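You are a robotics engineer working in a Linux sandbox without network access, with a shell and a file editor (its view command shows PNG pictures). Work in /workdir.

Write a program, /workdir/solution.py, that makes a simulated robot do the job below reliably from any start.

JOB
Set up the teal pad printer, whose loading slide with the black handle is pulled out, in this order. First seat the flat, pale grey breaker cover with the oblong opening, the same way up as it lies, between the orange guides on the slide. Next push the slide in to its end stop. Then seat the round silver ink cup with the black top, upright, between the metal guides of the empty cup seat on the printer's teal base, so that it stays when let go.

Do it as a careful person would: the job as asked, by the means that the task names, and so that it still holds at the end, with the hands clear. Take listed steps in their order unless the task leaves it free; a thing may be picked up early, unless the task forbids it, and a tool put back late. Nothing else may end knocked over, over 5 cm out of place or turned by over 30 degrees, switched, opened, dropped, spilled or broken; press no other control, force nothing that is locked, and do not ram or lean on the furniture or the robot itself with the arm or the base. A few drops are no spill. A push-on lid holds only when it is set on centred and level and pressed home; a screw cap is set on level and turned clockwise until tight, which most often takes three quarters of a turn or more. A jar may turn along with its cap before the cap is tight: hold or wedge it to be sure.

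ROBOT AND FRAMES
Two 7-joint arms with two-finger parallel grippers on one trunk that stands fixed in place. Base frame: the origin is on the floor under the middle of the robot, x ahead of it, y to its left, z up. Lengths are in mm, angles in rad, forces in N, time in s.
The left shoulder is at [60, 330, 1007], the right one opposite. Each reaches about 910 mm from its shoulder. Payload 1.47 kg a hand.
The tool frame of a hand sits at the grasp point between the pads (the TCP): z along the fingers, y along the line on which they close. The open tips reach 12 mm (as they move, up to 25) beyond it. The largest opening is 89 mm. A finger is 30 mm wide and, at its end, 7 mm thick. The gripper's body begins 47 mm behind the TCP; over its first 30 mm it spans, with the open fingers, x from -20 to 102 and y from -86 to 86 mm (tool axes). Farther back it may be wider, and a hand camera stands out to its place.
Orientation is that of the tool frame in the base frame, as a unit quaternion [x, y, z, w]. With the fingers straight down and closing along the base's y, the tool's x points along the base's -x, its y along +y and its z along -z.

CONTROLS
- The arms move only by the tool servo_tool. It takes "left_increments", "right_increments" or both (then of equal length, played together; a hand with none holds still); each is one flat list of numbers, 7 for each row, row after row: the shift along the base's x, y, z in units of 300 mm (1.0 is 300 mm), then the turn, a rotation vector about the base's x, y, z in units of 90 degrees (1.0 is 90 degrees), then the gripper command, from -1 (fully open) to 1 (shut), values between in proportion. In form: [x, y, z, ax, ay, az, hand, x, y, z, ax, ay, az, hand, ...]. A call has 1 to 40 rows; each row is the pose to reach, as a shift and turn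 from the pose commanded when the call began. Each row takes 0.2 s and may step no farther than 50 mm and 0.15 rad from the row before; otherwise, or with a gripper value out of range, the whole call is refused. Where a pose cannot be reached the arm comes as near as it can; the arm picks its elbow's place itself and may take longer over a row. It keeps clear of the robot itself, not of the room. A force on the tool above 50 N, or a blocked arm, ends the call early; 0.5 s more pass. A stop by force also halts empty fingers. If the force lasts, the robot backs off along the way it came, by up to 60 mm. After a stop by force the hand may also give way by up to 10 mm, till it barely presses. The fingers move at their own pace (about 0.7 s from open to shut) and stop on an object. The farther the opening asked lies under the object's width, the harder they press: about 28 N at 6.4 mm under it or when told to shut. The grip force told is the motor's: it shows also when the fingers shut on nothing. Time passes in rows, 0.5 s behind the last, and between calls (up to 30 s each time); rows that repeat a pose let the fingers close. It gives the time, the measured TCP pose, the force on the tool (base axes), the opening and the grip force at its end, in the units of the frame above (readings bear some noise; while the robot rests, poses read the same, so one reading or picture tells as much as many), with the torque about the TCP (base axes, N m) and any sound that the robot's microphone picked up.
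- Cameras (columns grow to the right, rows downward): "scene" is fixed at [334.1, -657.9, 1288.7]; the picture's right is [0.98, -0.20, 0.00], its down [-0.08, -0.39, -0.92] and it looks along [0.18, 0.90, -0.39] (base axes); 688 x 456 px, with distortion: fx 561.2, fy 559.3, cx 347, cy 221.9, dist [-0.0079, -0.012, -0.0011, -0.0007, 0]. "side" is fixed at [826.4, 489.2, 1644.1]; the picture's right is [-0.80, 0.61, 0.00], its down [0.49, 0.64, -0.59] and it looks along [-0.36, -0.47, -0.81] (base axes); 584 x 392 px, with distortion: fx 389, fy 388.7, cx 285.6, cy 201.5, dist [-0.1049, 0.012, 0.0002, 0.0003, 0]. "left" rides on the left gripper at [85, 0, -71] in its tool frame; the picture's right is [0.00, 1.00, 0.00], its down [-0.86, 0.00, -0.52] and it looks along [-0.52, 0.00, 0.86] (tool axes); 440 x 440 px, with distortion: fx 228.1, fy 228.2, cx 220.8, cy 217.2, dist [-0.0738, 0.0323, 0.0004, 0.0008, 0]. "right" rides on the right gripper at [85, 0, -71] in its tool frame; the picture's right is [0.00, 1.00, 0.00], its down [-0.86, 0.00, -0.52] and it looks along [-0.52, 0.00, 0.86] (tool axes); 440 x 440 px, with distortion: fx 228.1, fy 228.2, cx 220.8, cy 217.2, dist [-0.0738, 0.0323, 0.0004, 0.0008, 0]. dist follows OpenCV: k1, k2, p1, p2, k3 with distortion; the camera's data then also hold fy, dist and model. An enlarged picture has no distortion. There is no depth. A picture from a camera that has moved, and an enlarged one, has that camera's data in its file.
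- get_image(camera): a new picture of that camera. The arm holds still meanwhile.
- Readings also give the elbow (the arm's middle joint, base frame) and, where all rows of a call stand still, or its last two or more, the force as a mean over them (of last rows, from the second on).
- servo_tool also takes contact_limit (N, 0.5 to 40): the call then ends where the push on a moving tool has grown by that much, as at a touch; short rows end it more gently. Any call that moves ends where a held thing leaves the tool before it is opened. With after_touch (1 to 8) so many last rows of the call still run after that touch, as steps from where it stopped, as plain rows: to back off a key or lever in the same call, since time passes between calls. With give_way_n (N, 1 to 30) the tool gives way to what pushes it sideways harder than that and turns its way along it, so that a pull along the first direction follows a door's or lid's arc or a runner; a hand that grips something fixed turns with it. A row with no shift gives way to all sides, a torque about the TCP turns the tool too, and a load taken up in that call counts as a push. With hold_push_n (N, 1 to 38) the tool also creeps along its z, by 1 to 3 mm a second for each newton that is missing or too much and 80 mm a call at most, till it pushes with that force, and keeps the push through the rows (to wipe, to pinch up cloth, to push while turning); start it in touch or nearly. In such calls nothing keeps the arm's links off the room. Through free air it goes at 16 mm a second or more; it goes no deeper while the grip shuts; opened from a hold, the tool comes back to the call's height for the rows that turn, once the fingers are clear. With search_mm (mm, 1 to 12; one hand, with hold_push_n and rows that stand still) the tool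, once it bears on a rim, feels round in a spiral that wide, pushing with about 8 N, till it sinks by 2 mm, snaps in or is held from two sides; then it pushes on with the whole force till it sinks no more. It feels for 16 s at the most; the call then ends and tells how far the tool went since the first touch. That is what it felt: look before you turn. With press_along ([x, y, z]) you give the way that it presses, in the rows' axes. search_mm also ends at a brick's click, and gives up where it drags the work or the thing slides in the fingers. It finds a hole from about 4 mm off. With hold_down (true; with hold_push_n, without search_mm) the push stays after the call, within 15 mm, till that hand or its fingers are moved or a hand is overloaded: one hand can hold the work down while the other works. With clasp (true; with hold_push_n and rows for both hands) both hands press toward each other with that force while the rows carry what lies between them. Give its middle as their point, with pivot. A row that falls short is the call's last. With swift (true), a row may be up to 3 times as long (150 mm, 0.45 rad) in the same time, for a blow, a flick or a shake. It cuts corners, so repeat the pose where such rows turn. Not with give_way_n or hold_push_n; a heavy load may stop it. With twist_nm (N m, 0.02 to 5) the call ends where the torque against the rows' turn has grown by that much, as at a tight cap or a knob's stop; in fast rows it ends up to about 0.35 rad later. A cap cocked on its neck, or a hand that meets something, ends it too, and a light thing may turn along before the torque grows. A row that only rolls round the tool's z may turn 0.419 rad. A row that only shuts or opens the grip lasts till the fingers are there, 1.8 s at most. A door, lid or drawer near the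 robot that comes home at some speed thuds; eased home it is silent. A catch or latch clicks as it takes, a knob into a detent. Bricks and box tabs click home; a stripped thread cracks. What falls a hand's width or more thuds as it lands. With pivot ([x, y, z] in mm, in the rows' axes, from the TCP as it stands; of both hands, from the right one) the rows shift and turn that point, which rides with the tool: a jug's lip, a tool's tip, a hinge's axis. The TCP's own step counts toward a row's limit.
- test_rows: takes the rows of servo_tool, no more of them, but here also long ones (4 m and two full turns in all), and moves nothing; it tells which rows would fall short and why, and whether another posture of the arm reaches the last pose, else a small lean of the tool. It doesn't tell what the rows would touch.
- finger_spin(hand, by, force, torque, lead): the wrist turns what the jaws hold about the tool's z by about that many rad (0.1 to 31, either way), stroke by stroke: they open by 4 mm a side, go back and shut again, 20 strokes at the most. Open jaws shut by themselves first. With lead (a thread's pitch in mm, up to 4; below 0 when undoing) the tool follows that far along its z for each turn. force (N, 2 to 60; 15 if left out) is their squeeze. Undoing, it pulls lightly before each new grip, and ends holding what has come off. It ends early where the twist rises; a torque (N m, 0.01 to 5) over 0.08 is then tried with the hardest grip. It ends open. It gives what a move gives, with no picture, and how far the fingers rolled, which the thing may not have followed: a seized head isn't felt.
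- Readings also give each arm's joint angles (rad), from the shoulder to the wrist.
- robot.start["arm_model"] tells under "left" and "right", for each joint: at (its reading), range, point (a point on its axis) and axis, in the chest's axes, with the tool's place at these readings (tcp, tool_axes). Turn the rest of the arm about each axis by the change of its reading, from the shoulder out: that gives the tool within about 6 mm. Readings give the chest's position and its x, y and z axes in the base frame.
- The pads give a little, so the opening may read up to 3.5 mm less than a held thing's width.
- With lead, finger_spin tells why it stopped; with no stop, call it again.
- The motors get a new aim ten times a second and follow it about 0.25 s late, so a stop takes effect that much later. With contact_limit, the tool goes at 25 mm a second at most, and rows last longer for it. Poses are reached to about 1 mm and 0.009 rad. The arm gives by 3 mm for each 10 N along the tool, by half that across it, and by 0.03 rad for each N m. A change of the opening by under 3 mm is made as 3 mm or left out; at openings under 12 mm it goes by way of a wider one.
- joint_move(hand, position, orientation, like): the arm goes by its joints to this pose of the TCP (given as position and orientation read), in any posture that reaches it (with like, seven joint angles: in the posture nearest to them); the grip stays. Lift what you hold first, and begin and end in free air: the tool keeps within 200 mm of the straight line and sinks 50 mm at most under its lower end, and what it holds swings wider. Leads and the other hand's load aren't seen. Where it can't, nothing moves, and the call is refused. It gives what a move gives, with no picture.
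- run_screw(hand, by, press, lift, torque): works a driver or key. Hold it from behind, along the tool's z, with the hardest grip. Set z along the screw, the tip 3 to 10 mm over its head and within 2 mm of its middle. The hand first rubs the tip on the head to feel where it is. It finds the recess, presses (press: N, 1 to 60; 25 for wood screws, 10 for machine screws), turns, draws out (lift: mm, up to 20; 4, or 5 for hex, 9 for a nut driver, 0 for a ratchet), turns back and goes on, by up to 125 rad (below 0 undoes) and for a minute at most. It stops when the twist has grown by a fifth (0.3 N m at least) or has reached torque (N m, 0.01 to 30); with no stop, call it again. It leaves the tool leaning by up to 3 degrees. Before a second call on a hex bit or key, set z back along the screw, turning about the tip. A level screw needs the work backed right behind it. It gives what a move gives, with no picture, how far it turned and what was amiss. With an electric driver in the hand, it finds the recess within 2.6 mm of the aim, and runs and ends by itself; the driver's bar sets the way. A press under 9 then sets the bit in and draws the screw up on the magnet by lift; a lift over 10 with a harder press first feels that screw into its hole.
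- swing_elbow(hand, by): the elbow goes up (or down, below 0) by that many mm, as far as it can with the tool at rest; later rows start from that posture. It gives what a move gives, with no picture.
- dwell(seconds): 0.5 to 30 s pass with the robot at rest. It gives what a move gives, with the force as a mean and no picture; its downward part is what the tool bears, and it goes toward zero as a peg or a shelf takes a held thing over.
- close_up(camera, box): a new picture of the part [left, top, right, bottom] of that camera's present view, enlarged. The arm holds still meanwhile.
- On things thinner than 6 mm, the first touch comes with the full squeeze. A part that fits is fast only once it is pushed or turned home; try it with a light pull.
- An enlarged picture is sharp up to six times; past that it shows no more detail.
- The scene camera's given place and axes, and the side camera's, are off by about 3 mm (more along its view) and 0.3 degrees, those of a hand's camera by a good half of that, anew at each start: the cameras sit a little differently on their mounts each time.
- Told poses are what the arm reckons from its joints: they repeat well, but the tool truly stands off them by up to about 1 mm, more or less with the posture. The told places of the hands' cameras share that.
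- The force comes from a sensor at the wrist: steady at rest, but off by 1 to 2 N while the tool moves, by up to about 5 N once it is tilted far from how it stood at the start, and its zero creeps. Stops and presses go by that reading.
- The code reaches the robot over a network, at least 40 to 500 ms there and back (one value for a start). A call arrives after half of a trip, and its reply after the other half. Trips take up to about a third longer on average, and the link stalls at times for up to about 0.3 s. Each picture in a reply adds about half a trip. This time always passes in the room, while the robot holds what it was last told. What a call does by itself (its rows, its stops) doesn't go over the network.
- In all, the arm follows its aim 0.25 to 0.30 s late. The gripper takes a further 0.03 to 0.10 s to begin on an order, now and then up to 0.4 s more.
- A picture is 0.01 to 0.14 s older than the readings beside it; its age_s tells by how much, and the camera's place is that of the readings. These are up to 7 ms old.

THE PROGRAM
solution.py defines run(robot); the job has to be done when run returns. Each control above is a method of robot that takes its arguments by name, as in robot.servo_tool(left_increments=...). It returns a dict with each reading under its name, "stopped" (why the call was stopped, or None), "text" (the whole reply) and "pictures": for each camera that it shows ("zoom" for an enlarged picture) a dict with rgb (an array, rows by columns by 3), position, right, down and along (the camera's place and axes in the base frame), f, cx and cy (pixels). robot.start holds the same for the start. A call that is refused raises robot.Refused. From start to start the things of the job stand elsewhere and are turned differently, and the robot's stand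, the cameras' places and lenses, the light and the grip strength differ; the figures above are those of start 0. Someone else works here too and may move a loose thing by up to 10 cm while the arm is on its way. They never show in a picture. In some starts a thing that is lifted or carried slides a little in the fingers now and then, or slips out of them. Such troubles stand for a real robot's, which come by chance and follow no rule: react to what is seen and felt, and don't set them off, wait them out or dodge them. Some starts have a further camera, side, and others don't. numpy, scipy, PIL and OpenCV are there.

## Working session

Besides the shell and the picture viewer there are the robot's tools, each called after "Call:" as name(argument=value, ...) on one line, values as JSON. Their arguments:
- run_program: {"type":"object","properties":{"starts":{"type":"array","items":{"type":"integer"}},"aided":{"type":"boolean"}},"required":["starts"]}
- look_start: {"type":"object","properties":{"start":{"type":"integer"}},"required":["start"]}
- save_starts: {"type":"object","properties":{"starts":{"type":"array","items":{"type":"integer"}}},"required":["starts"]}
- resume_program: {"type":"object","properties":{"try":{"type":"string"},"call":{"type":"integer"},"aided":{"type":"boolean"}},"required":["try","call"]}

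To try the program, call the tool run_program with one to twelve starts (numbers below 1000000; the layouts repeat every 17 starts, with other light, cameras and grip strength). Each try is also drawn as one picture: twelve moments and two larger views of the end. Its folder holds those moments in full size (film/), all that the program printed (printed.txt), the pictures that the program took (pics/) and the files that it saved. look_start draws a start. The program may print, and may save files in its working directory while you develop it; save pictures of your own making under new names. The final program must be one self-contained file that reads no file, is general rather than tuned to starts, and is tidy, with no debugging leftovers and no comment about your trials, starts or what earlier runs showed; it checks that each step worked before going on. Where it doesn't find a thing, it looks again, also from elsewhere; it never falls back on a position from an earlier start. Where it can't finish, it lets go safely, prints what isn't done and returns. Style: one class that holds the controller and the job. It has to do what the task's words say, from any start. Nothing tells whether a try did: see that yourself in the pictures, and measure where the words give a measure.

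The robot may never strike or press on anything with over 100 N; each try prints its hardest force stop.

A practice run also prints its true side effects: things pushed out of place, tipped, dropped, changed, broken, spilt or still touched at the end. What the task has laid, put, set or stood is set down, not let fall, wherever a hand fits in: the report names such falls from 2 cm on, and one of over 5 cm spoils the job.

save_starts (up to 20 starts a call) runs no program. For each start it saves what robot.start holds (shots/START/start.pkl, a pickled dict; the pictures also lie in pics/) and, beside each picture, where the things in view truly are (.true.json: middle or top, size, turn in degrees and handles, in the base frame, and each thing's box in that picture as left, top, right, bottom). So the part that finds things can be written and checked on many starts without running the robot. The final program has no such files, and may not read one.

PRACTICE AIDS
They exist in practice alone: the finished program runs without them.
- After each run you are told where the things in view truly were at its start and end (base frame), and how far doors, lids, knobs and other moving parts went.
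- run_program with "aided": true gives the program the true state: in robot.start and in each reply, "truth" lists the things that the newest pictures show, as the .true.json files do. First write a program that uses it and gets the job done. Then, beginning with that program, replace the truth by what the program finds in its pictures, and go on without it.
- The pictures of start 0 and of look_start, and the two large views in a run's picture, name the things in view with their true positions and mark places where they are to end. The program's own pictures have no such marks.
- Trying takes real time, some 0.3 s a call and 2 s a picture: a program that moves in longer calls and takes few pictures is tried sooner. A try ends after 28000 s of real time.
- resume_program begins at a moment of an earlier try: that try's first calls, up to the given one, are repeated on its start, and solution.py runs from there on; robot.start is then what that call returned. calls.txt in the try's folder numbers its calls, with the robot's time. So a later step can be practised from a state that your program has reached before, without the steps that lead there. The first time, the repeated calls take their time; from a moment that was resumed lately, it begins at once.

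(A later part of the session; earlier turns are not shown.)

```bash
cd /workdir && sed -n 335,378p src/d_job.py; cat src/a_geometry.py
```

```text
            pose, score = fit(view, thing["edges"], spot @ guess, slack, boxes, share=0.45)
            if (score or 0) > FOUND and self.is_borne(pose, boxes):
                yield pose, score

    def is_borne(self, pose, boxes):
        """Whether the bench or one of the boxes is there to bear a thing in this pose."""
        gap = gaps(pose, np.zeros((1, 4)), boxes + placed(self.printer, BENCH_BOX)).min()
        return -10 < gap < 12 + 65 * np.sin(np.radians(lean(pose)))

    def measure_slide(self):
        """Look at the guides from one and the same place in front of the printer."""
        self.get_ready("left", OPEN)
        self.travel("left", self.printer @ hand_frame(-70, 70, 110, 0, 40))
        view = self.look("left")
        if not self.measure_nest(view, COVER):
            raise RuntimeError("the orange guides don't show where they should")
        self.survey(view)
        return self.nests[COVER["name"]]

    def measure_nest(self, view, thing):
        pose, score = fit(view, thing["nest"], self.nests[thing["name"]], (8, 8, 5, 0.05, 0.05, 1),
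                          self.solids(), span=11, share=0.25)
        if (score or 0) > 0.5:
            self.nests[thing["name"]] = pose
        return (score or 0) > 0.5

    def measure_load(self, view):
        """Measure how the held thing sits in the fingers; it may have slid or swung."""
        held = self.held
        thing, tool = held["thing"], self.tool(held["hand"])
        slack = (10, 10, 10, 5, 5, 5) if thing is COVER else (10, 10, 10, 2, 2, 2)
        fits = []
        for x, z, swing in product((0, -12, 12), (0, 8), (0, -12, 12)):
            guess = tool @ frame(x, 0, z) @ turned("y", swing) @ held["pose"]
            pose, score = fit(view, thing["edges"], guess, slack, span=6)
            fits.append((pose, (score or 0) - abs(swing) / 100 - (abs(x) + z) / 1000))
        pose, score = max(fits, key=second)
        if score < SEEN:
            raise RuntimeError(f"the {thing['name']} doesn't show in the hand")
        held["pose"] = inv(tool) @ pose

    def is_ready(self, thing):
        """Whether a thing's nest can take it: the cover's can only with the slide pulled out."""
        return thing is CUP or self.slide_travel() < 15
"""Set up the pad printer: seat the cover, push the slide in, seat the ink cup.

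Lengths are in mm and angles in degrees.  A pose is a 4 x 4 matrix.  The printer's
frame lies midway between the orange guides of the pulled-out slide, on the slide's
top, with x pointing into the printer.  A loose thing's frame lies in the middle of
its underside.
"""
from collections import Counter, deque
from functools import partial
from itertools import product
from operator import itemgetter

import cv2
import numpy as np
from numpy.linalg import inv, norm
from scipy.ndimage import map_coordinates, maximum_filter
from scipy.sparse.csgraph import dijkstra
from scipy.spatial.transform import Rotation


# ---------------------------------------------------------------- geometry

TIPPED = 10     # a thing that leans by more than this is not upright


def frame(x=0.0, y=0.0, z=0.0, yaw=0.0):
    c, s = np.cos(np.radians(yaw)), np.sin(np.radians(yaw))
    return np.array([[c, -s, 0, x], [s, c, 0, y], [0, 0, 1, z], [0, 0, 0, 1]], float)


def rigid(position, rotation):
    pose = frame(*position)
    pose[:3, :3] = rotation.as_matrix()
    return pose


def turned(axis, angle):
    return rigid((0, 0, 0), Rotation.from_euler(axis, angle, degrees=True))


def hand_frame(x, y, z, facing, tilt):
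    """A tool pose whose camera side heads to `facing`, its fingers tilted that way."""
    return rigid((x, y, z), Rotation.from_euler("ZYX", [facing, -tilt, 180], degrees=True))


def apply(pose, points):
    return np.asarray(points, float) @ np.swapaxes(pose[..., :3, :3], -1, -2) + (
        pose[..., None, :3, 3] if pose.ndim > 2 else pose[:3, 3])


def turn_between(a, b):
    """The rotation vector (rad, base axes) that turns pose a into pose b."""
    return Rotation.from_matrix(b[:3, :3] @ a[:3, :3].T).as_rotvec()


def distance(a, b):
    return norm(a[:3, 3] - b[:3, 3])


def lean(pose):
    return np.degrees(np.arccos(np.clip(pose[2, 2], -1, 1)))


def yaw_of(pose):
    return np.degrees(np.arctan2(pose[1, 0], pose[0, 0]))


def facing_of(tool):
    return np.degrees(np.arctan2(tool[..., 0, 1], -tool[..., 1, 1]))


def level(pose):
    return frame(*pose[:3, 3], yaw_of(pose))


def wrap(angle):
    return (angle + 180) % 360 - 180


def rectangle(x0, x1, y0, y1):
    return np.array([(x0, y0), (x1, y0), (x1, y1), (x0, y1)], float)


def disc(radius, x=0.0, y=0.0):
    sides = max(8, int(radius * 1.5))
    angles = np.arange(sides) * 2 * np.pi / sides
    return radius / np.cos(np.pi / sides) * np.c_[np.cos(angles), np.sin(angles)] + (x, y)


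def bracket(half_x, half_y, gap, wall, side):
    """A C-shaped guide round one end of a nest, open towards the nest's middle."""
    half = [(half_x, half_y), (half_x, gap), (half_x + wall, gap), (half_x + wall, half_y + wall)]
    return side * np.array(half + [(-x, y) for x, y in half[::-1]], float)


def arc(radius, z, angles):
    return np.c_[radius * np.cos(angles), radius * np.sin(angles), np.full_like(angles, z)]


def trace(line):
    """Points about 4 mm apart along a chain of corners, and its direction at each."""
    sides = np.diff(line, axis=0)
    lengths = norm(sides, axis=1) + 1e-9
    counts = np.maximum(lengths // 4, 1).astype(int)
    side = np.repeat(np.arange(len(sides)), counts)
    part = (np.arange(len(side)) - (np.cumsum(counts) - counts)[side] + 0.5) / counts[side]
    return line[side] + part[:, None] * sides[side], (sides / lengths[:, None])[side]


def capsule(a, b, radius):
    """A chain of balls (x, y, z, radius) from a to b."""
    count = 1 + int(np.ceil(norm(np.subtract(b, a)) / max(radius, 7)))
    return np.linspace([*a, radius], [*b, radius], count)


def moved_balls(pose, balls):
    return np.c_[apply(pose, balls[:, :3]), balls[:, 3]]


def placed(pose, boxes):
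    """Boxes (x0, x1, y0, y1, z0, z1) at a pose, each as (base-to-box pose, half size)."""
    spans = np.reshape(boxes, (-1, 3, 2))
    return [(inv(pose @ frame(*span.mean(1))), (span[:, 1] - span[:, 0]) / 2) for span in spans]


def rising_over(pose, boxes):
    """The boxes that are in the way at this pose, leaving out what an upright thing rests on there."""
    return [(to_box, half) for to_box, half in boxes
            if lean(pose) > TIPPED or inv(to_box)[2, 3] + half[2] > pose[2, 3] + 4]


def gaps(poses, balls, boxes):
    """The least gap between the balls and each box, for each pose of the balls."""
    centres = apply(poses, balls[:, :3])
    least = []
    for to_box, half in boxes:
        outside = np.abs(apply(to_box, centres)) - half
        gap = norm(np.maximum(outside, 0), axis=-1) + np.minimum(outside.max(-1), 0)
        least.append((gap - balls[:, 3]).min(-1))
    return np.stack(least, -1)


def crowding(room):
    """The cost of having only these gaps to the boxes."""
    return (150 * np.exp(-np.maximum(room, -25) / 6)).sum(-1)
```

```bash
cd /workdir && cat src/b_shapes.py src/c_vision.py
```

```text
# ---------------------------------------------------------------- the robot

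HANDS = ("left", "right")
SHOULDERS = {"left": np.array([60, 330, 1007]), "right": np.array([60, -330, 1007])}
OPEN = 89
PARKED = {"left": hand_frame(380, 360, 1130, 0, 25), "right": hand_frame(380, -360, 1130, 0, 25)}
PARKED_JOINTS = [0, -0.9, 0, 2.4, 0, 1.2, 0]
LOOKOUTS = (("left", hand_frame(420, 60, 1110, 0, 35)), ("right", PARKED["right"]), ("left", PARKED["left"]),
            ("right", hand_frame(470, -170, 1080, 30, 30)), ("left", hand_frame(470, 260, 1080, -30, 30)))
# The linkage swings, so the fingertips and the knuckles move with the opening.
OPENINGS = (0, 30, 40, 60, 75, 89)
TIP_REACH = (24.4, 24.4, 23.8, 21.3, 17.6, 12.3)
KNUCKLE_Y = (53, 66, 70, 78, 83, 87)
KNUCKLE_Z = (-37, -45, -48, -55, -61, -67)


def tip_reach(opening):
    return np.interp(opening, OPENINGS, TIP_REACH)


def hand_balls(opening):
    """The hand as balls in the tool frame."""
    tip, jaw = tip_reach(opening), opening / 2
    knuckle = (0, np.interp(opening, OPENINGS, KNUCKLE_Y) - 11, np.interp(opening, OPENINGS, KNUCKLE_Z))
    half = np.vstack(
        [capsule((x, jaw + 3.5, tip - 3.5), (x, jaw + 3.5, tip - 36), 3.7) for x in (-12, 0, 12)]
        + [capsule((0, jaw + 5, tip - 15), (0, jaw + 5, tip - 42), 8.5),
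           capsule((0, jaw + 5, tip - 42), knuckle, 11),
           capsule(knuckle, (0, 40, -100), 12),
           capsule((0, 0, -70), (0, 30, -70), 25),
           capsule((0, 18, -95), (0, 18, -150), 38)])
    return np.vstack([half, half * (1, -1, 1, 1),
                      capsule((-42, 0, -92), (-42, 0, -106), 19),
                      capsule((86, 0, -73), (86, 0, -73), 24),
                      capsule((80, 0, -85), (37, 0, -125), 14),
                      capsule((0, 0, -170), (0, 0, -270), 50)])


# ---------------------------------------------------------------- the printer and its parts

BENCH = -56
STROKE = 130
ASIDE = 114     # so far the slide is pushed in to bare the bench under it
SEAT_AT = (140, 206, -6)
PUSH_AT, PULL_AT = (-177, 0, 27), (-95, 0, 31)     # the grasp point, with the shut fingers against the slide
PRINTER_BOXES = (
    (50, 290, -275, -95, -56, 212),     # control box with its lamps
    (18, 50, -158, -122, 10, 48),       # power switch
    (32, 50, -242, -214, 15, 43),       # print button
    (30, 50, -275, -95, -56, -44),      # feet
    (85, 400, -15, 85, 190, 430),       # head
    (90, 170, -4, 76, 119, 130),        # pad holder
    (102, 158, 8, 64, 80, 190),         # printing pad and its rod
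    (30, 400, -85, 152, -56, -22),      # base
    (70, 305, 148, 264, -56, -6))       # block under the cup seat
SLIDE_BOXES = (
    (-108, 73, -83, 83, -12, 0),        # plate
    (-120, -108, -87, 87, -13, 24),     # front plate
    (-164, -120, -51, 51, 6, 18))       # handle
GUIDE_BOXES = ((-48.5, 48.5, 42, 76, 0, 8), (-48.5, 48.5, -76, -42, 0, 8))
BENCH_BOX = (-200, 500, -900, 900, -200, BENCH)
# Room that the hands stay out of: the bench itself, and its back, where other work lies.
KEEP_OUT = ((-200, 500, -900, 900, -200, -66), (40, 500, 287, 900, -56, 35))

# Free places on the bench, beside the slide, where a thing can wait for a better grip.
WAITING_PLACES = [frame(-110, side * y, BENCH) for side in (-1, 1) for y in (190, 240, 300)]

# A shape is a list of upright prisms: (outline, bottom, top, channel, sign).  The bottom
# edge is looked for where the wall shows, else the top edge.  The sign tells whether the
# prism is higher or lower in that channel than what is round it (0: either).
PALE, WARM = 0, 1
GUIDES = [(bracket(40.8, 68.3, 42.7, 7.4, side), 1.3, 7.8, WARM, 1) for side in (1, -1)]
SEAT = [(rectangle(-60.2, 160.2, -50.2, 50.2), 0.3, 0.3, WARM, 1)] + [
    (bracket(36.2, 36.2, 22.3, 7.8, side), 7.5, 7.5, PALE, 0) for side in (1, -1)]
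COVER_SHAPE = ([(rectangle(-37.5, 37.5, -65, 65), 0, 20, PALE, 1), (rectangle(-17, 17, -24, 24), 20, 21.5, PALE, -1)]
               + [(disc(5.75, x, y), 20, 20, PALE, -1) for x in (-23, 0, 23) for y in (-56, 56)]
               + [(disc(2.75, x, y), 20, 20, PALE, -1) for x in (-31, 31) for y in (-20, 20)])
CUP_SHAPE = [(disc(30), 48, 48, PALE, 1), (disc(33), 0, np.nan, PALE, 1), (disc(15.8), 48, 56, PALE, -1)]
CUP_ON_ITS_SIDE = frame(-24, 0, 33) @ turned("y", 94)


def prism_edges(shape, eye, shaded):
    """A shape's edges as seen from above: rows of point, direction, way out, channel and sign.

    A pale thing that is shaded may be darker than what is round it.
    """
    rows = []
    for outline, bottom, top, channel, sign in shape:
        points, ways = trace(np.c_[outline, np.zeros(len(outline))][np.arange(-1, len(outline))])
        outward = np.cross(ways, (0, 0, 1))
        points[:, 2] = np.where(((eye - points) * outward).sum(1) > 0, bottom, top)
        rows.append(np.c_[points, ways, outward, np.full((len(points), 2), (channel, min(sign, not shaded)))])
    return np.vstack(rows)


def cup_edges(eye, shaded):
    """The cup's edges as seen from any side.  From low down, its outline and its bright flange show."""
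    reach = norm(eye[:2])
    rise = (eye[2] - 48) / reach
    if rise > 0.6:
        return prism_edges(CUP_SHAPE, eye, shaded)
    towards, half = np.arctan2(eye[1], eye[0]), np.arccos(min(30 / reach, 0.9))
    near, far = towards + np.linspace(-half, half, 22), towards - np.linspace(half, 2 * np.pi - half, 24)
    top = arc(30, 48, far if rise > 0 else near)
    lines = [(np.vstack([arc(30, 10, near[:1]), top, arc(30, 10, near[-1:])]), 24),
             (arc(33, 0, near if eye[2] > 0 else far), 24),
             (arc(33, 7.5, near), -500)]
    rows = []
    for line, inside in lines:
        points, ways = trace(line)
        rows.append(np.c_[points, ways, points - (0, 0, inside), np.full((len(points), 2), (PALE, 1))])
    return np.vstack(rows + [prism_edges(CUP_SHAPE[-1:], eye, shaded)] * int(rise > 0.25))


def cover_grip(along, tilt):
    """A grip across the cover, with the fingertips' lowest corner just over its underside."""
    tips = hand_frame(0, along, 3.5 + 15 * abs(np.sin(np.radians(tilt))), 90, tilt)
    return dict(pose=tips @ frame(z=-tip_reach(75)), opening=OPEN, width=75, cost=abs(along) / 3 + tilt ** 2 / 25)


def cover_hook(along, facing, tilt):
    """No grip, but a corner of the shut fingertips dipped into the cover's opening, to draw it along."""
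    corner = hand_frame(0, along, 14, facing, tilt)
    return dict(pose=corner @ frame(x=15, z=-tip_reach(0)), opening=0, width=0, cost=200)


def cup_grip(pose, width, cost):
    return dict(pose=pose, opening=width + 22, width=width, cost=cost)


def posture(shape, yaws, planes, size, poses, slack):
    """How to search for a thing: what it looks like, at which yaws, on which planes of what half size.

    Wherever that shows, the thing's edges are fitted from each of `poses`, with this slack.
    """
    return dict(shape=shape, yaws=yaws, planes=planes, size=size, poses=poses, slack=slack)


RESTING, TUMBLED = (20, 20, 5, 2, 2, 20), (20, 20, 15, 10, 10, 20)
LEVELS = [frame(z=z) for z in (BENCH, -20, 2)]
SLOPES = [frame(-50, 83 * side) @ turned("x", -angle * side) for side in (-1, 1) for angle in range(15, 80, 10)]

# A thing's first posture is the upright one; the other is how it may lie after a fall.
COVER = dict(
    name="breaker cover",
    edges=partial(prism_edges, COVER_SHAPE),
    postures=[posture(COVER_SHAPE, range(0, 180, 10), LEVELS, (350, 700), [frame()], RESTING),
              posture(COVER_SHAPE, range(0, 180, 10), SLOPES, (180, 160), [frame()], TUMBLED)],
    spins=(0, 180),
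    slabs=[(0, (-37.5, 37.5, -65, 65, 0, 20))],
    balls=np.vstack([capsule((x, -56, 10), (x, 56, 10), 10) for x in (-28.5, 0, 28.5)]),
    grips=([cover_grip(along, tilt) for along in (0, -16, 16, -34, 34, -52, 52) for tilt in (0, 15, 30, -15)]
           + [cover_grip(along, 55) for along in (-34, -52)]
           + [cover_hook(along, facing, tilt) for along, facing in ((-6, 0), (6, 0), (0, 90)) for tilt in (40, 55)]),
    sideways=[],
    nest=partial(prism_edges, GUIDES),
    sights=(30, 0, 50),
    retreat=28)

CUP = dict(
    name="ink cup",
    edges=cup_edges,
    postures=[posture(CUP_SHAPE, [0], LEVELS, (350, 700), [frame()], RESTING),
              posture([(disc(29), 31, 31, PALE, 1)], [0], LEVELS[::2], (350, 700),
                      [frame(yaw=yaw) @ CUP_ON_ITS_SIDE for yaw in range(0, 360, 30)], TUMBLED)],
    spins=range(0, 360, 15),
    slabs=[(yaw, (-29, 29, -15, 15, 0, 52)) for yaw in (0, 60, 120)],
    balls=np.vstack([np.c_[disc(25), np.full((37, 2), (z, 7))][::2] for z in (7, 24, 41)]),
    grips=([cup_grip(hand_frame(0, 0, 38, 0, tilt), 60, abs(tilt - 30)) for tilt in (30, 15, 45, 0)]
           # A cup on its side is stood up with a steep grip, or first moved clear by its two ends.
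           + [cup_grip(hand_frame(x, 0, 38, 0, tilt), 60, 50) for x, tilt in ((-6, 55), (-6, 68), (6, -30))]
           + [cup_grip(frame(-6, 0, 28) @ turned("y", 90) @ frame(yaw=yaw), 56, 80) for yaw in (90, -90)]),
    sideways=[frame(yaw=yaw) @ CUP_ON_ITS_SIDE for yaw in (0, 90, -90)],
    nest=partial(prism_edges, SEAT),
    sights=(0, 30),
    retreat=62)


def thing_boxes(thing, pose):
    return [box for yaw, slab in thing["slabs"] for box in placed(pose @ frame(yaw=yaw), slab)]


# ---------------------------------------------------------------- vision

def channels(picture):
    red, green, blue = np.moveaxis(picture["rgb"].astype(np.float32), -1, 0)
    warm = red - (green + blue) / 2
    return np.stack([cv2.GaussianBlur(layer, (0, 0), 0.6) for layer in (red + warm / 2, warm)])


def project(view, points):
    """Pixel columns and rows of points; NaN where a point is not in the picture."""
    x, y, z = np.moveaxis((points - view["position"]) @ np.c_[view["right"], view["down"], view["along"]], -1, 0)
    z = np.where(z > 0.4 * np.hypot(x, y), z, np.nan)
    x, y = x / z, y / z
    k1, k2, p1, p2, k3 = view.get("dist", np.zeros(5))
    r2 = x * x + y * y
    radial = 1 + r2 * (k1 + r2 * (k2 + r2 * k3))
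    column = view["cx"] - 0.5 + view["f"] * (x * radial + 2 * p1 * x * y + p2 * (r2 + 2 * x * x))
    row = view["cy"] - 0.5 + view.get("fy", view["f"]) * (y * radial + 2 * p2 * x * y + p1 * (r2 + 2 * y * y))
    rows, columns = view["rgb"].shape[:2]
    inside = (column > 2) & (column < columns - 3) & (row > 2) & (row < rows - 3)
    return np.where(inside[..., None], np.stack([column, row], -1), np.nan)


def hidden(view, points, boxes):
    """Which points the hands or the boxes hide from the camera."""
    eye = view["position"]
    rays = points - eye
    length = norm(rays, axis=1, keepdims=True)
    centres, radii = view["balls"][:, :3] - eye, view["balls"][:, 3]
    along = rays / length @ centres.T
    passing = (centres ** 2).sum(1) - along ** 2
    blocked = ((passing < (radii + 1) ** 2) & (along > 2 * radii) & (along < length)).any(1)
    for to_box, half in boxes:
        origin = apply(to_box, eye)
        local = rays @ to_box[:3, :3].T + 1e-9
        ends = np.stack([(-half - origin) / local, (half - origin) / local])
        enter, leave = ends.min(0).max(1), ends.max(0).min(1)
        blocked |= (enter < leave) & (enter > 0) & (enter < 1 - 8 / length[:, 0])
    return blocked


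def match_edges(view, samples, pose, span, boxes):
    """Look across each visible edge sample, `span` mm each way, for the picture's edge.

    Gives the samples' numbers, their misses (mm), how the misses change with the pose
    (shift and turn in its own axes), a pixel's size (mm), and whether an edge was there.
    """
    points = apply(pose, samples[:, :3])
    pixels = project(view, points)
    flow = np.stack([(project(view, points + 0.1 * axis) - pixels) / 0.1 for axis in pose[:3, :3].T], -1)
    seen = np.flatnonzero(np.isfinite(flow).all((1, 2)) & ~hidden(view, points, boxes))
    pixels, flow = pixels[seen], flow[seen]
    local, ways, outward, channel, sign = np.hsplit(samples[seen], (3, 6, 9, 10))

    tangent = np.einsum("nij,nj->ni", flow, ways)
    across = tangent[:, ::-1] * (1, -1) / norm(tangent, axis=1, keepdims=True)
    gain = np.einsum("ni,nij->nj", across, flow)
    across *= np.sign((gain * outward).sum(1))[:, None]
    gain = np.einsum("ni,nij->nj", across, flow)
    pixel = 1 / norm(gain, axis=1)
    ticks = np.linspace(-1, 1, 33)
    offsets = ticks * (span / pixel + 1.5)[:, None]

    def sample(shift):
        at = pixels[:, None] + (offsets + shift)[..., None] * across[:, None]
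        layer = np.broadcast_to(channel, offsets.shape)
        return map_coordinates(view["layers"], [layer, at[..., 1], at[..., 0]], order=1, mode="nearest")

    step = sample(-1) - sample(1)
    step = np.where(sign == 0, np.abs(step), step * sign)
    peak = (step[:, 1:-1] >= step[:, :-2]) & (step[:, 1:-1] > step[:, 2:])
    best = 1 + np.argmax(peak * step[:, 1:-1] * (1 - 0.5 * ticks[1:-1] ** 2), axis=1)
    each = np.arange(len(seen))
    before, top, after = (step[each, best + k] for k in (-1, 0, 1))
    fraction = np.clip((before - after) / np.minimum(2 * (before - 2 * top + after), -1e-6), -1, 1)
    miss = (offsets[each, best] + fraction * (offsets[:, 1] - offsets[:, 0])) * pixel
    unit = gain * pixel[:, None]
    return seen, miss, np.c_[unit, np.cross(local, unit)], pixel, peak[each, best - 1] & (top > 9)


def fit(view, edges, guess, slack, boxes=(), span=8, share=0.3):
    """Fit a thing's edges to those in the picture, starting from a guess.

    `slack` is how far the guess may be off: mm along, and degrees about, the base's axes.
    Gives the pose and a score: how much of the edges in view was found, of which there
    must be at least the given share.  The score is None where too little is in view.
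    """
    axes = np.kron(np.eye(2), guess[:3, :3])
    stiffness = axes.T @ np.diag(1 / np.r_[slack[:3], np.radians(slack[3:])] ** 2) @ axes
    change, pose = np.zeros(6), guess
    for reach in (span, span, span / 2, span / 4, 1, 0.5):
        samples = edges(apply(inv(pose), view["position"]), shaded=lean(guess) > 70)
        seen, miss, slope, pixel, found = match_edges(view, samples, pose, reach, boxes)
        if len(seen) < 0.6 * share * len(samples):
            return guess, None if pose is guess else 0.0
        noise = np.hypot(0.4 * pixel, 0.3)
        step = np.zeros(6)
        for width in (1, 0.5, 0.25, 0.25):
            weight = found / (1 + ((miss - slope @ step) / np.hypot(noise, width * reach)) ** 2) ** 2
            weight *= 0.25 / noise ** 2
            step = np.linalg.solve(slope.T @ (weight[:, None] * slope) + stiffness,
                                   slope.T @ (weight * miss) - stiffness @ change)
        change += step
        pose = guess @ rigid(change[:3], Rotation.from_rotvec(change[3:]))
    good = found & (np.abs(miss - slope @ step) < 2 * noise)
    signs = samples[:, -1]
    return pose, np.mean([good[signs[seen] == sign].sum()
                          / max((signs[seen] == sign).sum(), share * (signs == sign).sum())
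                          for sign in set(signs)])


def candidates(view, shape, yaws, planes, size, count=8):
    """Poses on these planes at which the picture, laid flat at the shape's top, is most like the shape."""
    cell = 2.5
    x, y = np.meshgrid(*(np.arange(-extent, extent, cell) for extent in size))
    half = int(max(norm(outline, axis=1).max() for outline, *_ in shape) / cell) + 4
    stencils = []
    for yaw in yaws:
        paint = np.zeros((2 * half + 1,) * 2, np.float32)
        for outline, *_, sign in shape:
            corners = outline @ frame(yaw=yaw)[:2, :2].T / cell + half
            cv2.fillPoly(paint, [np.int32(np.round(corners * 16))], float(sign > 0), shift=4)
        mask = cv2.dilate(paint, np.ones((7, 7)))
        paint = cv2.GaussianBlur(paint, (0, 0), 1)
        paint = (paint - paint[mask > 0].mean()) * mask
        stencils.append((yaw, paint / norm(paint), mask / mask.sum(), mask.sum()))
    found = []
    for plane in planes:
        pixels = project(view, apply(plane, np.dstack([x, y, np.full_like(x, shape[0][2])])))
        pixels = np.nan_to_num(pixels, nan=-10).astype(np.float32)
        flat = cv2.GaussianBlur(cv2.remap(view["layers"][shape[0][3]], pixels, None, cv2.INTER_LINEAR), (0, 0), 0.8)
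        likeness = []
        for _, paint, mask, area in stencils:
            spread = cv2.filter2D(flat ** 2, -1, mask) - cv2.filter2D(flat, -1, mask) ** 2
            likeness.append(cv2.filter2D(flat, -1, paint) / np.sqrt(area * (np.maximum(spread, 0) + 200)))
        best = np.max(likeness, 0)
        for row, column in np.argwhere((best == maximum_filter(best, 11)) & (best > 0.25)):
            yaw = yaws[np.argmax([layer[row, column] for layer in likeness])]
            found.append((best[row, column], plane @ frame(x[row, column], y[row, column], 0, yaw)))
    return [pose for _, pose in sorted(found, key=lambda item: -item[0])[:count]]
```

```bash
cd /workdir && cat src/z_dev.py src/z_drop.py ll.sh lk.py build.sh mkres.py; cat vt.py t2.py
```

```text
# ---- development hooks
import pickle, time, builtins, os
_LOG = [None]
def print(*a, **k):
    if os.environ.get('DEVOUT'): return builtins.print(*a, **k)
    if _LOG[0] is None: _LOG[0] = open('log.txt', 'w')
    builtins.print(*a, **k, file=_LOG[0], flush=True)
    if str(a[0]).startswith(('Trying', 'Not done', 'The printer')): builtins.print('#%d' % _n[0], *a)
def _fmt(p):
    return '(%6.1f %6.1f %6.1f | %6.1f' % (*p[:3, 3], yaw_of(p)) + (' lean %.1f to %.0f)' % (lean(p), np.degrees(np.arctan2(p[1, 2], p[0, 2]))) if lean(p) > .3 else ')')
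def _tf(p):
    return '(%6.1f %6.1f %6.1f | f%6.1f t%5.1f)' % (*p[:3, 3], facing_of(p), 180 - lean(p))
_P = PrinterSetup
_n = [0, 0]
def _wrap(name, after):
    f = getattr(_P, name)
    def g(self, *a, **k):
        t = time.process_time(); r = f(self, *a, **k); after(self, a, k, r, time.process_time() - t); return r
    setattr(_P, name, g)
def _send(s, a, k, r, t):
    h = a[0]; _n[0] += 1; st = s.state
    print('  #%d %5.1fs %s n%d' % (_n[0], st['clock'], h[0], len(a[1])), _tf(s.tool(h)), 'err %.1f %.3f' % (distance(s.tool(h), a[1][-1]), norm(turn_between(s.tool(h), a[1][-1]))),
          k.get('contact_limit', ''), 'w%.1f' % st[h + '_grip_width'], 'F', st[h + '_ft_force'], 'J', np.round(st[h + '_joint angles'], 1).tolist(), 'e%d' % st[h + '_elbow'][2], (st['stopped'] or '')[:130], st['heard'] or '')
def _look(s, a, k, r, t):
    _n[0] += 1; _n[1] += 1; print('  #%d look %d' % (_n[0], _n[1]), a[0])
    pickle.dump(({k: v for k, v in r.items() if k != 'layers'}, s.printer, dict(s.nests), dict(s.where), s.held and dict(s.held, thing=s.held['thing']['name']), {k: v for k, v in s.state.items() if k not in ('pictures', 'arm_model')}), open('look%02d.pkl' % _n[1], 'wb'))
_scores = []
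_fit = fit
def fit(view, shape, *a, **k):
    r = _fit(view, shape, *a, **k); _scores.append(('G' if shape is COVER['nest'] else 'S' if shape is CUP['nest'] else 'C' if shape is COVER['edges'] else 'K', r[1])); return r
def _sc():
    out = ''
    for key in 'GSCK':
        v = ['-' if x is None else '%d' % (100 * x) for c, x in _scores if c == key]
        if len(v) > 10: v = v[:1] + ['|'] + sorted([x for x in v[1:] if x != '-'], key=int)[::-1][:6]
        if v: out += ' %s[%s]' % (key, ' '.join(v))
    _scores.clear(); return out
_wrap('send', _send); _wrap('look', _look)
_wrap('survey', lambda s, a, k, r, t: print('survey', [(n, _fmt(s.where[n]), round(float(s.leans[n]), 1)) for n in r], 'unknown:', [x['name'] for x in (COVER, CUP) if x['name'] not in s.where], _sc(), '%.1fs' % t))
_wrap('measure_nest', lambda s, a, k, r, t: print('nest', r, _fmt(s.nests[a[1]['name']]), _sc()))
_wrap('measure_load', lambda s, a, k, r, t: print('load', _fmt(s.tool(s.held['hand']) @ s.held['pose']), 'in tool', np.round(s.held['pose'][:3, 3], 1), _sc()))
_wrap('best_grip', lambda s, a, k, r, t: print('grip', round(r[0]), r[1], _tf(r[2]['pose']), _tf(r[3]), '%.1fs' % t))
_wrap('best_place', lambda s, a, k, r, t: print('place', _fmt(r[0]), r[1], '%.1fs' % t))
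_wrap('route', lambda s, a, k, r, t: print('route', a[0], [(_tf(p), round(float(g))) for p, g in r], '%.1fs' % t))
_init = _P.__init__
def _newinit(s, robot):
    class R:
        def __getattr__(_, n):
            f = getattr(robot, n)
            if n not in ('swing_elbow', 'joint_move'): return f
            def g(**k):
                r = f(**k); _n[0] += 1; h = k['hand']; print('  #%d' % _n[0], n, h, r[h + '_position'], np.round(r[h + '_joint angles'], 1).tolist(), r[h + '_elbow'], r['stopped']); return r
            return g
    _init(s, R())
_P.__init__ = _newinit


# ---- practice only: let go of each thing once near an edge
_rng = np.random.default_rng(int(abs(hash(str(time.time()))) % 2 ** 31))
_todo = {COVER['name']: _rng.uniform(70, 150), CUP['name']: _rng.uniform(38, 66)}
_send0 = _P.send
def _dropping(s, hand, poses, **k):
    h = s.held
    if h and h['thing']['name'] in _todo:
        n = h['thing']['name']
        for i, p in enumerate(poses):
            q = (inv(s.printer) @ p @ h['pose'])[:3, 3]
            if q[2] > 0 and (abs(q[1]) < _todo[n] if n == COVER['name'] else q[0] > _todo[n]):
                q0 = (inv(s.printer) @ (poses[i - 1] if i else s.tool(hand)) @ h['pose'])[:3, 3]
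                t = _todo.pop(n); f = (t - q0[0]) / (q[0] - q0[0]) if n != COVER['name'] else 1
                p = p.copy(); p[:3, 3] -= (1 - np.clip(f, 0, 1)) * s.printer[:3, :3] @ (q - q0)
                _send0(s, hand, list(poses[:i]) + [p, p])
                print('DROP', n, (inv(s.printer) @ s.tool(hand) @ h['pose'])[:3, 3].round())
                s.opening[hand] = OPEN; _send0(s, hand, [s.tool(hand)] * 5)
                s.held = None
                s.move(hand, frame(z=HOVER) @ s.tool(hand), 15)
                raise RuntimeError('practice drop of ' + n)
    _send0(s, hand, poses, **k)
_P.send = _dropping
#!/bin/bash
# compact log: decisions only
grep -E "^(survey \[\(|grip|place|Trying|DROP|load|nest|drag|Not|The)" runs/$1/log.txt | sed 's/  */ /g; s/breaker //g; s/unknown: \[[^]]*\]//; s/ [0-9.]*s$//; s/\.[0-9] / /g' | cut -c1-${2:-150}
"""python3 lk.py RUN out cols k n1 n2 ... : looks with overlays of what was believed AFTER the look"""
import sys,pickle,glob,cv2,numpy as np
from mont import mont
run,out,cols,k=sys.argv[1],sys.argv[2],int(sys.argv[3]),float(sys.argv[4])
ns=sys.argv[5:] or [f[-6:-4] for f in sorted(glob.glob(f'runs/{run}/look*.pkl'))]
ims=[cv2.resize(np.ascontiguousarray(pickle.load(open(f'runs/{run}/look{int(n):02d}.pkl','rb'))[0]['rgb'][:,:,::-1]),None,fx=k,fy=k,interpolation=cv2.INTER_CUBIC) for n in ns]
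mont(ims,cols,out,ns)
#!/bin/bash
cd /workdir; cat src/[a-d]_*.py > solution.py
for x in "$@"; do cat src/z_$x.py >> solution.py; done
python3 -c "import solution" && wc -l solution.py
"""python3 mkres.py RUN look step : dev hook that restores what was known at that look and begins at that step"""
import sys,pickle,numpy as np
run,n,step=sys.argv[1],int(sys.argv[2]),int(sys.argv[3])
v,printer,nests,where,held,st=pickle.load(open(f'runs/{run}/look{n:02d}.pkl','rb'))
d=lambda x:{k:np.round(p,5).tolist() for k,p in x.items()}
open('src/z_resume.py','w').write(f'''

def _restore(s):
    s.printer = np.array({np.round(printer,5).tolist()})
    s.nests = {{k: np.array(p) for k, p in {d(nests)}.items()}}
    s.where = {{k: np.array(p) for k, p in {d(where)}.items()}}
    s.leans = {{k: lean(p) for k, p in s.where.items()}}
    s.opening = {{h: min(OPEN, round(s.state[h + '_grip_width'] + 0.4)) for h in HANDS}}
    s.robot_start = None
    if {step} >= 3: s.loose = [CUP]
_P.find_printer = _restore
if {step} >= 2: _P.seat_cover = lambda s: None
if {step} >= 3: _P.push_slide = lambda s: None
''')
"""offline vision tests"""
import time,sys,pickle,json,glob
exec(open('src/a_geometry.py').read()); exec(open('src/b_shapes.py').read()); exec(open('src/c_vision.py').read())
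from mont import mont
def look(run,n):
    v,printer,nests,where,held,st=pickle.load(open(f'runs/{run}/look{n:02d}.pkl','rb')); v['layers']=channels(v); return v,printer,nests,where,held,st
def overlay(v,edges,pose,boxes=(),k=2,im=None):
    if im is None: im=cv2.resize(np.ascontiguousarray(v['rgb'][:,:,::-1]),None,fx=k,fy=k,interpolation=cv2.INTER_CUBIC)
    s=edges(apply(inv(pose),v['position']),lean(pose)>70)
    seen,miss,slope,pixel,found=match_edges(v,s,pose,0.5,boxes)
    u=project(v,apply(pose,s[:,:3]))
    good=found&(abs(miss)<2*np.hypot(.4*pixel,.3))
    for i,g in zip(seen,good):
        cv2.circle(im,tuple(np.int32(np.round(((u[i]+.5)*k-.5)*16))),20,(255,0,0) if g else (0,0,255),-1,cv2.LINE_AA,4)
    return im
def crop(v,im,pose,k,r=50):
    u=np.nan_to_num(project(v,apply(pose,[0,0,20])),nan=220)*k; im=cv2.copyMakeBorder(im,r*k,r*k,r*k,r*k,0); x,y=u.astype(int); return im[y:y+2*r*k,x:x+2*r*k]
def fmt(p): 
    return '(%6.1f %6.1f %6.1f | yaw %6.1f lean %4.1f toward %4.0f)'%(*p[:3,3],yaw_of(p),lean(p),np.degrees(np.arctan2(p[1,2],p[0,2])))
import os,sys; os.environ['DEVOUT']='1'
from plan_t import *
import pickle
def restore(run,n):
    v,printer,nests,where,held,st=pickle.load(open(f'runs/{run}/look{n:02d}.pkl','rb')); v['layers']=channels(v)
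    r=R(); r.start=st; j=PrinterSetup(r); j.printer=printer; j.nests=nests; j.where=where; return j,v
if __name__=='__main__':
  for n in (9,10,11,12,13,14,15,16):
    j,v=restore('011_start11',n); j.survey(v,sought=COVER)
    if COVER['name'] in j.where: j.best_grip(COVER,j.where[COVER['name']])
  for n in (5,7,8):
    j,v=restore('011_start9',n); j.survey(v,sought=COVER)
  for n in (5,7,8):
    j,v=restore('011_start8',n); j.survey(v,sought=COVER)
    if COVER['name'] in j.where: j.best_grip(COVER,j.where[COVER['name']])
```

```bash
cd /workdir && sed -n 298,337p src/d_job.py; ./ll.sh 019_start39 170
```

```text
    def examine(self, hand, thing):
        """Take a close look at a thing, and at its nest if it lies there.  True if it was seen."""
        view, name = self.look(hand), thing["name"]
        if name not in self.survey(view):
            return False
        if distance(self.where[name], self.nests[name]) < 40:
            self.measure_nest(view, thing)
        return True

    def survey(self, view, sought=None):
        """Bring the loose things' places up to date.  Gives the names of those seen."""
        seen = []
        for thing in self.loose:
            name, boxes = thing["name"], self.solids(without=thing)
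            if self.held and self.held["thing"] is thing:
                continue
            pose, score = None, 0
            if name in self.where:
                pose, score = fit(view, thing["edges"], self.where[name], RESTING, boxes)
                if score is None or distance(pose, frame(*view["position"])) > 450 and score < SEEN:
                    continue
                score *= score > SEEN and self.is_borne(pose, boxes)
            for how in thing["postures"][:2 if thing is sought else 1]:
                if score < SURE:
                    pose, score = max([(pose, score), *self.search(view, thing, boxes, **how)], key=second)
            if score:
                self.where[name] = pose if lean(pose) > TIPPED else level(pose)
                self.leans[name] = lean(pose)
                seen.append(name)
            else:
                self.where.pop(name, None)
        return seen

    def search(self, view, thing, boxes, shape, yaws, planes, size, poses, slack):
        """The poses, with their scores, in which the picture shows a thing in this posture."""
        for spot, guess in product(candidates(view, shape, yaws, self.printer @ planes, size), poses):
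            pose, score = fit(view, thing["edges"], spot @ guess, slack, boxes, share=0.45)
            if (score or 0) > FOUND and self.is_borne(pose, boxes):
                yield pose, score
survey [('ink cup', '( 507 178 816 | 0.2)', 0.4)]  G[81 81 42 42 39 41 42 44] C[- 24 16 16 24 21 - 18] K[99 40 19 10 10 - 7 -]
nest True ( 640 45 873 | 0.1) G[91]
survey [('ink cup', '( 506 178 815 | 0.2)', 1.0)]  C[- 17 6 29 - 25 26 -] K[99]
survey [('ink cup', '( 507 178 816 | 0.2)', 0.2)]  C[- | 36 36 35 31 27 27] K[95]
survey [('cover', '( 540 -315 821 | 3.1)', 0.4)]  C[84 75 29 17 12 9 19 5] K[-]
grip 52 right ( -0 -4 24 | f 90 t 15.0) ( 540 -311 845 | f -86 t 15.0)
survey [('cover', '( 540 -315 822 | 3.1)', 0.3)]  C[100] K[-]
grip 40 right ( -0 -4 24 | f 90 t 15.0) ( 540 -310 846 | f -86 t 15.0)
survey [('cover', '( 540 -315 822 | 3.1)', 0.1)]  C[100] K[-]
place ( 640 45 873 | -179.9) True
DROP cover [ -98. -106. 39.]
Trying to seat the cover: practice drop of cover
survey [('cover', '( 554 -109 822 | 5.8)', 0.1)]  C[96 94 6 18 0 - 22 22] K[-]
grip 69 right ( -0 -4 24 | f 90 t 15.0) ( 554 -114 847 | f 95 t 15.0)
survey [('cover', '( 554 -110 822 | 5.9)', 0.2)]  C[100] K[-]
grip 62 right ( -0 -4 24 | f 90 t 15.0) ( 554 -114 846 | f 95 t 15.0)
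Trying to seat the cover: a finger touched something on its way round the cover
grip 93 right ( -0 -4 24 | f 90 t 15.0) ( 554 -114 846 | f 95 t 15.0)
survey [('cover', '( 565 -60 821 | 4.5)', 0.5)]  C[5 96 11 5 3 9 8 - 5] K[-]
grip 177 left ( -0 16 21 | f 90 t 0.0) ( 566 -76 843 | f -85 t 0.0)
survey [('cover', '( 565 -59 818 | 4.6)', 0.3)]  C[100] K[-]
grip 173 left ( -0 16 21 | f 90 t 0.0) ( 567 -75 839 | f -85 t 0.0)
survey [('cover', '( 565 -59 818 | 4.6)', 0.1)]  C[99] K[-]
place ( 640 45 873 | 0.1) True
load ( 641 75 897 | 0.1) in tool [-16 -1 22. ] C[93 | 94 93 93 93 93 93]
nest False ( 640 45 873 | 0.1) G[44]
place ( 640 45 873 | 0.1) True
load ( 639 44 897 | 0.2) in tool [-16 -1 21.8] C[93 | 93 93 93 93 93 93]
nest False ( 640 45 873 | 0.1) G[50]
place ( 640 45 873 | 0.1) True
load ( 640 95 896 | 0 lean 0 to 101) in tool [-16 -1 21.8] C[94 | 94 94 94 94 94 94]
nest False ( 640 45 873 | 0.1) G[44]
place ( 640 45 873 | 0.1) True
load ( 639 75 897 | 0.3) in tool [-16 -1 22. ] C[95 | 95 95 95 95 95 95]
nest False ( 640 45 873 | 0.1) G[43]
place ( 640 45 873 | 0.1) True
load ( 640 45 898 | 0.2) in tool [-16 -1 21.9] C[93 | 93 93 93 93 93 93]
nest True ( 640 46 868 | -0.0) G[55]
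place ( 640 46 868 | -0.0) True
Trying to seat the cover: the cover stopped 14 mm over its place
place ( 640 46 868 | -0.0) True
load ( 640 77 891 | -0 lean 0 to 32) in tool [-16 -1 21.7] C[94 | 94 94 94 94 94 94]
nest False ( 640 46 868 | -0.0) G[43]
place ( 640 46 868 | -0.0) True
load ( 639 46 892 | 0.2) in tool [-16 -1 21.6] C[91 | 91 91 91 91 91 91]
nest True ( 640 47 864 | 0.1) G[55]
place ( 640 47 864 | 0.1) True
Trying to seat the cover: the cover stopped 18 mm over its place
place ( 529 345 817 | 0.1) False
load ( 529 344 825 | 0 lean 6 to 90) in tool [-15 -1 26.7] C[100 | 100 100 100 100 100 100]
place ( 529 345 817 | 0.1) False
survey [('cover', '( 529 345 818 | 0.1)', 0.0)]  C[100] K[-]
grip 59 left ( -0 0 21 | f 90 t 0.0) ( 529 345 839 | f -89 t 0.0)
survey [('cover', '( 529 344 818 | 0.1)', 0.2)]  C[100] K[-]
grip 56 left ( -0 0 21 | f 90 t 0.0) ( 529 344 839 | f -89 t 0.0)
survey [('cover', '( 529 344 818 | 0.1)', 0.0)]  C[100] K[-]
place ( 640 47 864 | 0.1) True
load ( 641 78 884 | 0.6) in tool [-0 -1 24.9] C[96 | 96 96 96 96 96 96]
nest False ( 640 47 864 | 0.1) G[32]
place ( 640 47 864 | 0.1) True
load ( 639 47 888 | 0 lean 0 to 142) in tool [-0 -1 25. ] C[94 | 94 94 94 94 94 94]
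nest True ( 640 45 870 | 0.1) G[56]
place ( 640 45 870 | 0.1) True
Trying to seat the cover: the cover stopped 11 mm over its place
place ( 640 45 870 | 0.1) True
load ( 639 74 888 | 0.3) in tool [ 0 -1 29.7] C[97 | 97 97 97 97 97 97]
nest False ( 640 45 870 | 0.1) G[43]
place ( 640 45 870 | 0.1) True
load ( 640 45 894 | -0.2) in tool [-0 -2. 29.5] C[92 | 92 92 92 92 92 92]
nest True ( 640 45 871 | 0.1) G[57]
place ( 640 45 871 | 0.1) True
Trying to seat the cover: the cover stopped 11 mm over its place
place ( 530 -144 817 | 0.1) False
load ( 530 -145 829 | 0.0) in tool [ 0 -1 29.9] C[100 | 100 100 100 100 100 100]
place ( 530 -144 817 | 0.1) False
survey [('cover', '( 522 -145 818 | -0.1)', 0.2)]  C[100 11 19 - - - 14 13] K[-]
grip 80 left ( -0 -16 21 | f 90 t 0.0) ( 522 -129 839 | f -90 t 0.0)
survey [('cover', '( 523 -145 818 | -0.1)', 0.1)]  C[100] K[-]
grip 79 left ( -0 -16 21 | f 90 t 0.0) ( 523 -129 839 | f -90 t 0.0)
survey [('cover', '( 522 -145 818 | -0.1)', 0.1)]  C[100] K[-]
place ( 640 45 871 | -179.9) True
load ( 637 14 894 | 179 lean 0 to 109) in tool [16. -1 21.2] C[90 | 91 91 91 90 90 90]
nest False ( 640 45 871 | 0.1) G[-]
place ( 640 45 871 | -179.9) True
load ( 639 45 896 | -179.6) in tool [16. -1 20.9] C[92 | 92 92 92 92 92 92]
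nest True ( 640 43 873 | 0.2) G[71]
place ( 640 43 873 | -179.8) True
Trying to seat the cover: the cover stopped 8 mm over its place
place ( 640 43 873 | -179.8) True
load ( 640 13 897 | -179.7) in tool [15 -1 21.3] C[90 | 90 90 90 90 90 90]
nest False ( 640 43 873 | 0.2) G[0]
place ( 640 43 873 | -179.8) True
load ( 639 42 897 | -179.6) in tool [15 -1 20.9] C[92 | 92 92 92 92 92 92]
nest True ( 640 43 874 | 0.0) G[65]
place ( 640 43 874 | -180.0) True
Trying to seat the cover: the cover stopped 7 mm over its place
place ( 530 -144 817 | 0.1) False
load ( 530 -144 827 | 0 lean 3 to -93) in tool [15 -1 23.4] C[100 | 100 100 100 100 100 100]
place ( 530 -144 817 | 0.1) False
survey [('cover', '( 530 -145 818 | 0.2)', 0.0)]  C[100] K[-]
Not done: seat the cover; push the slide in; seat the ink cup
```

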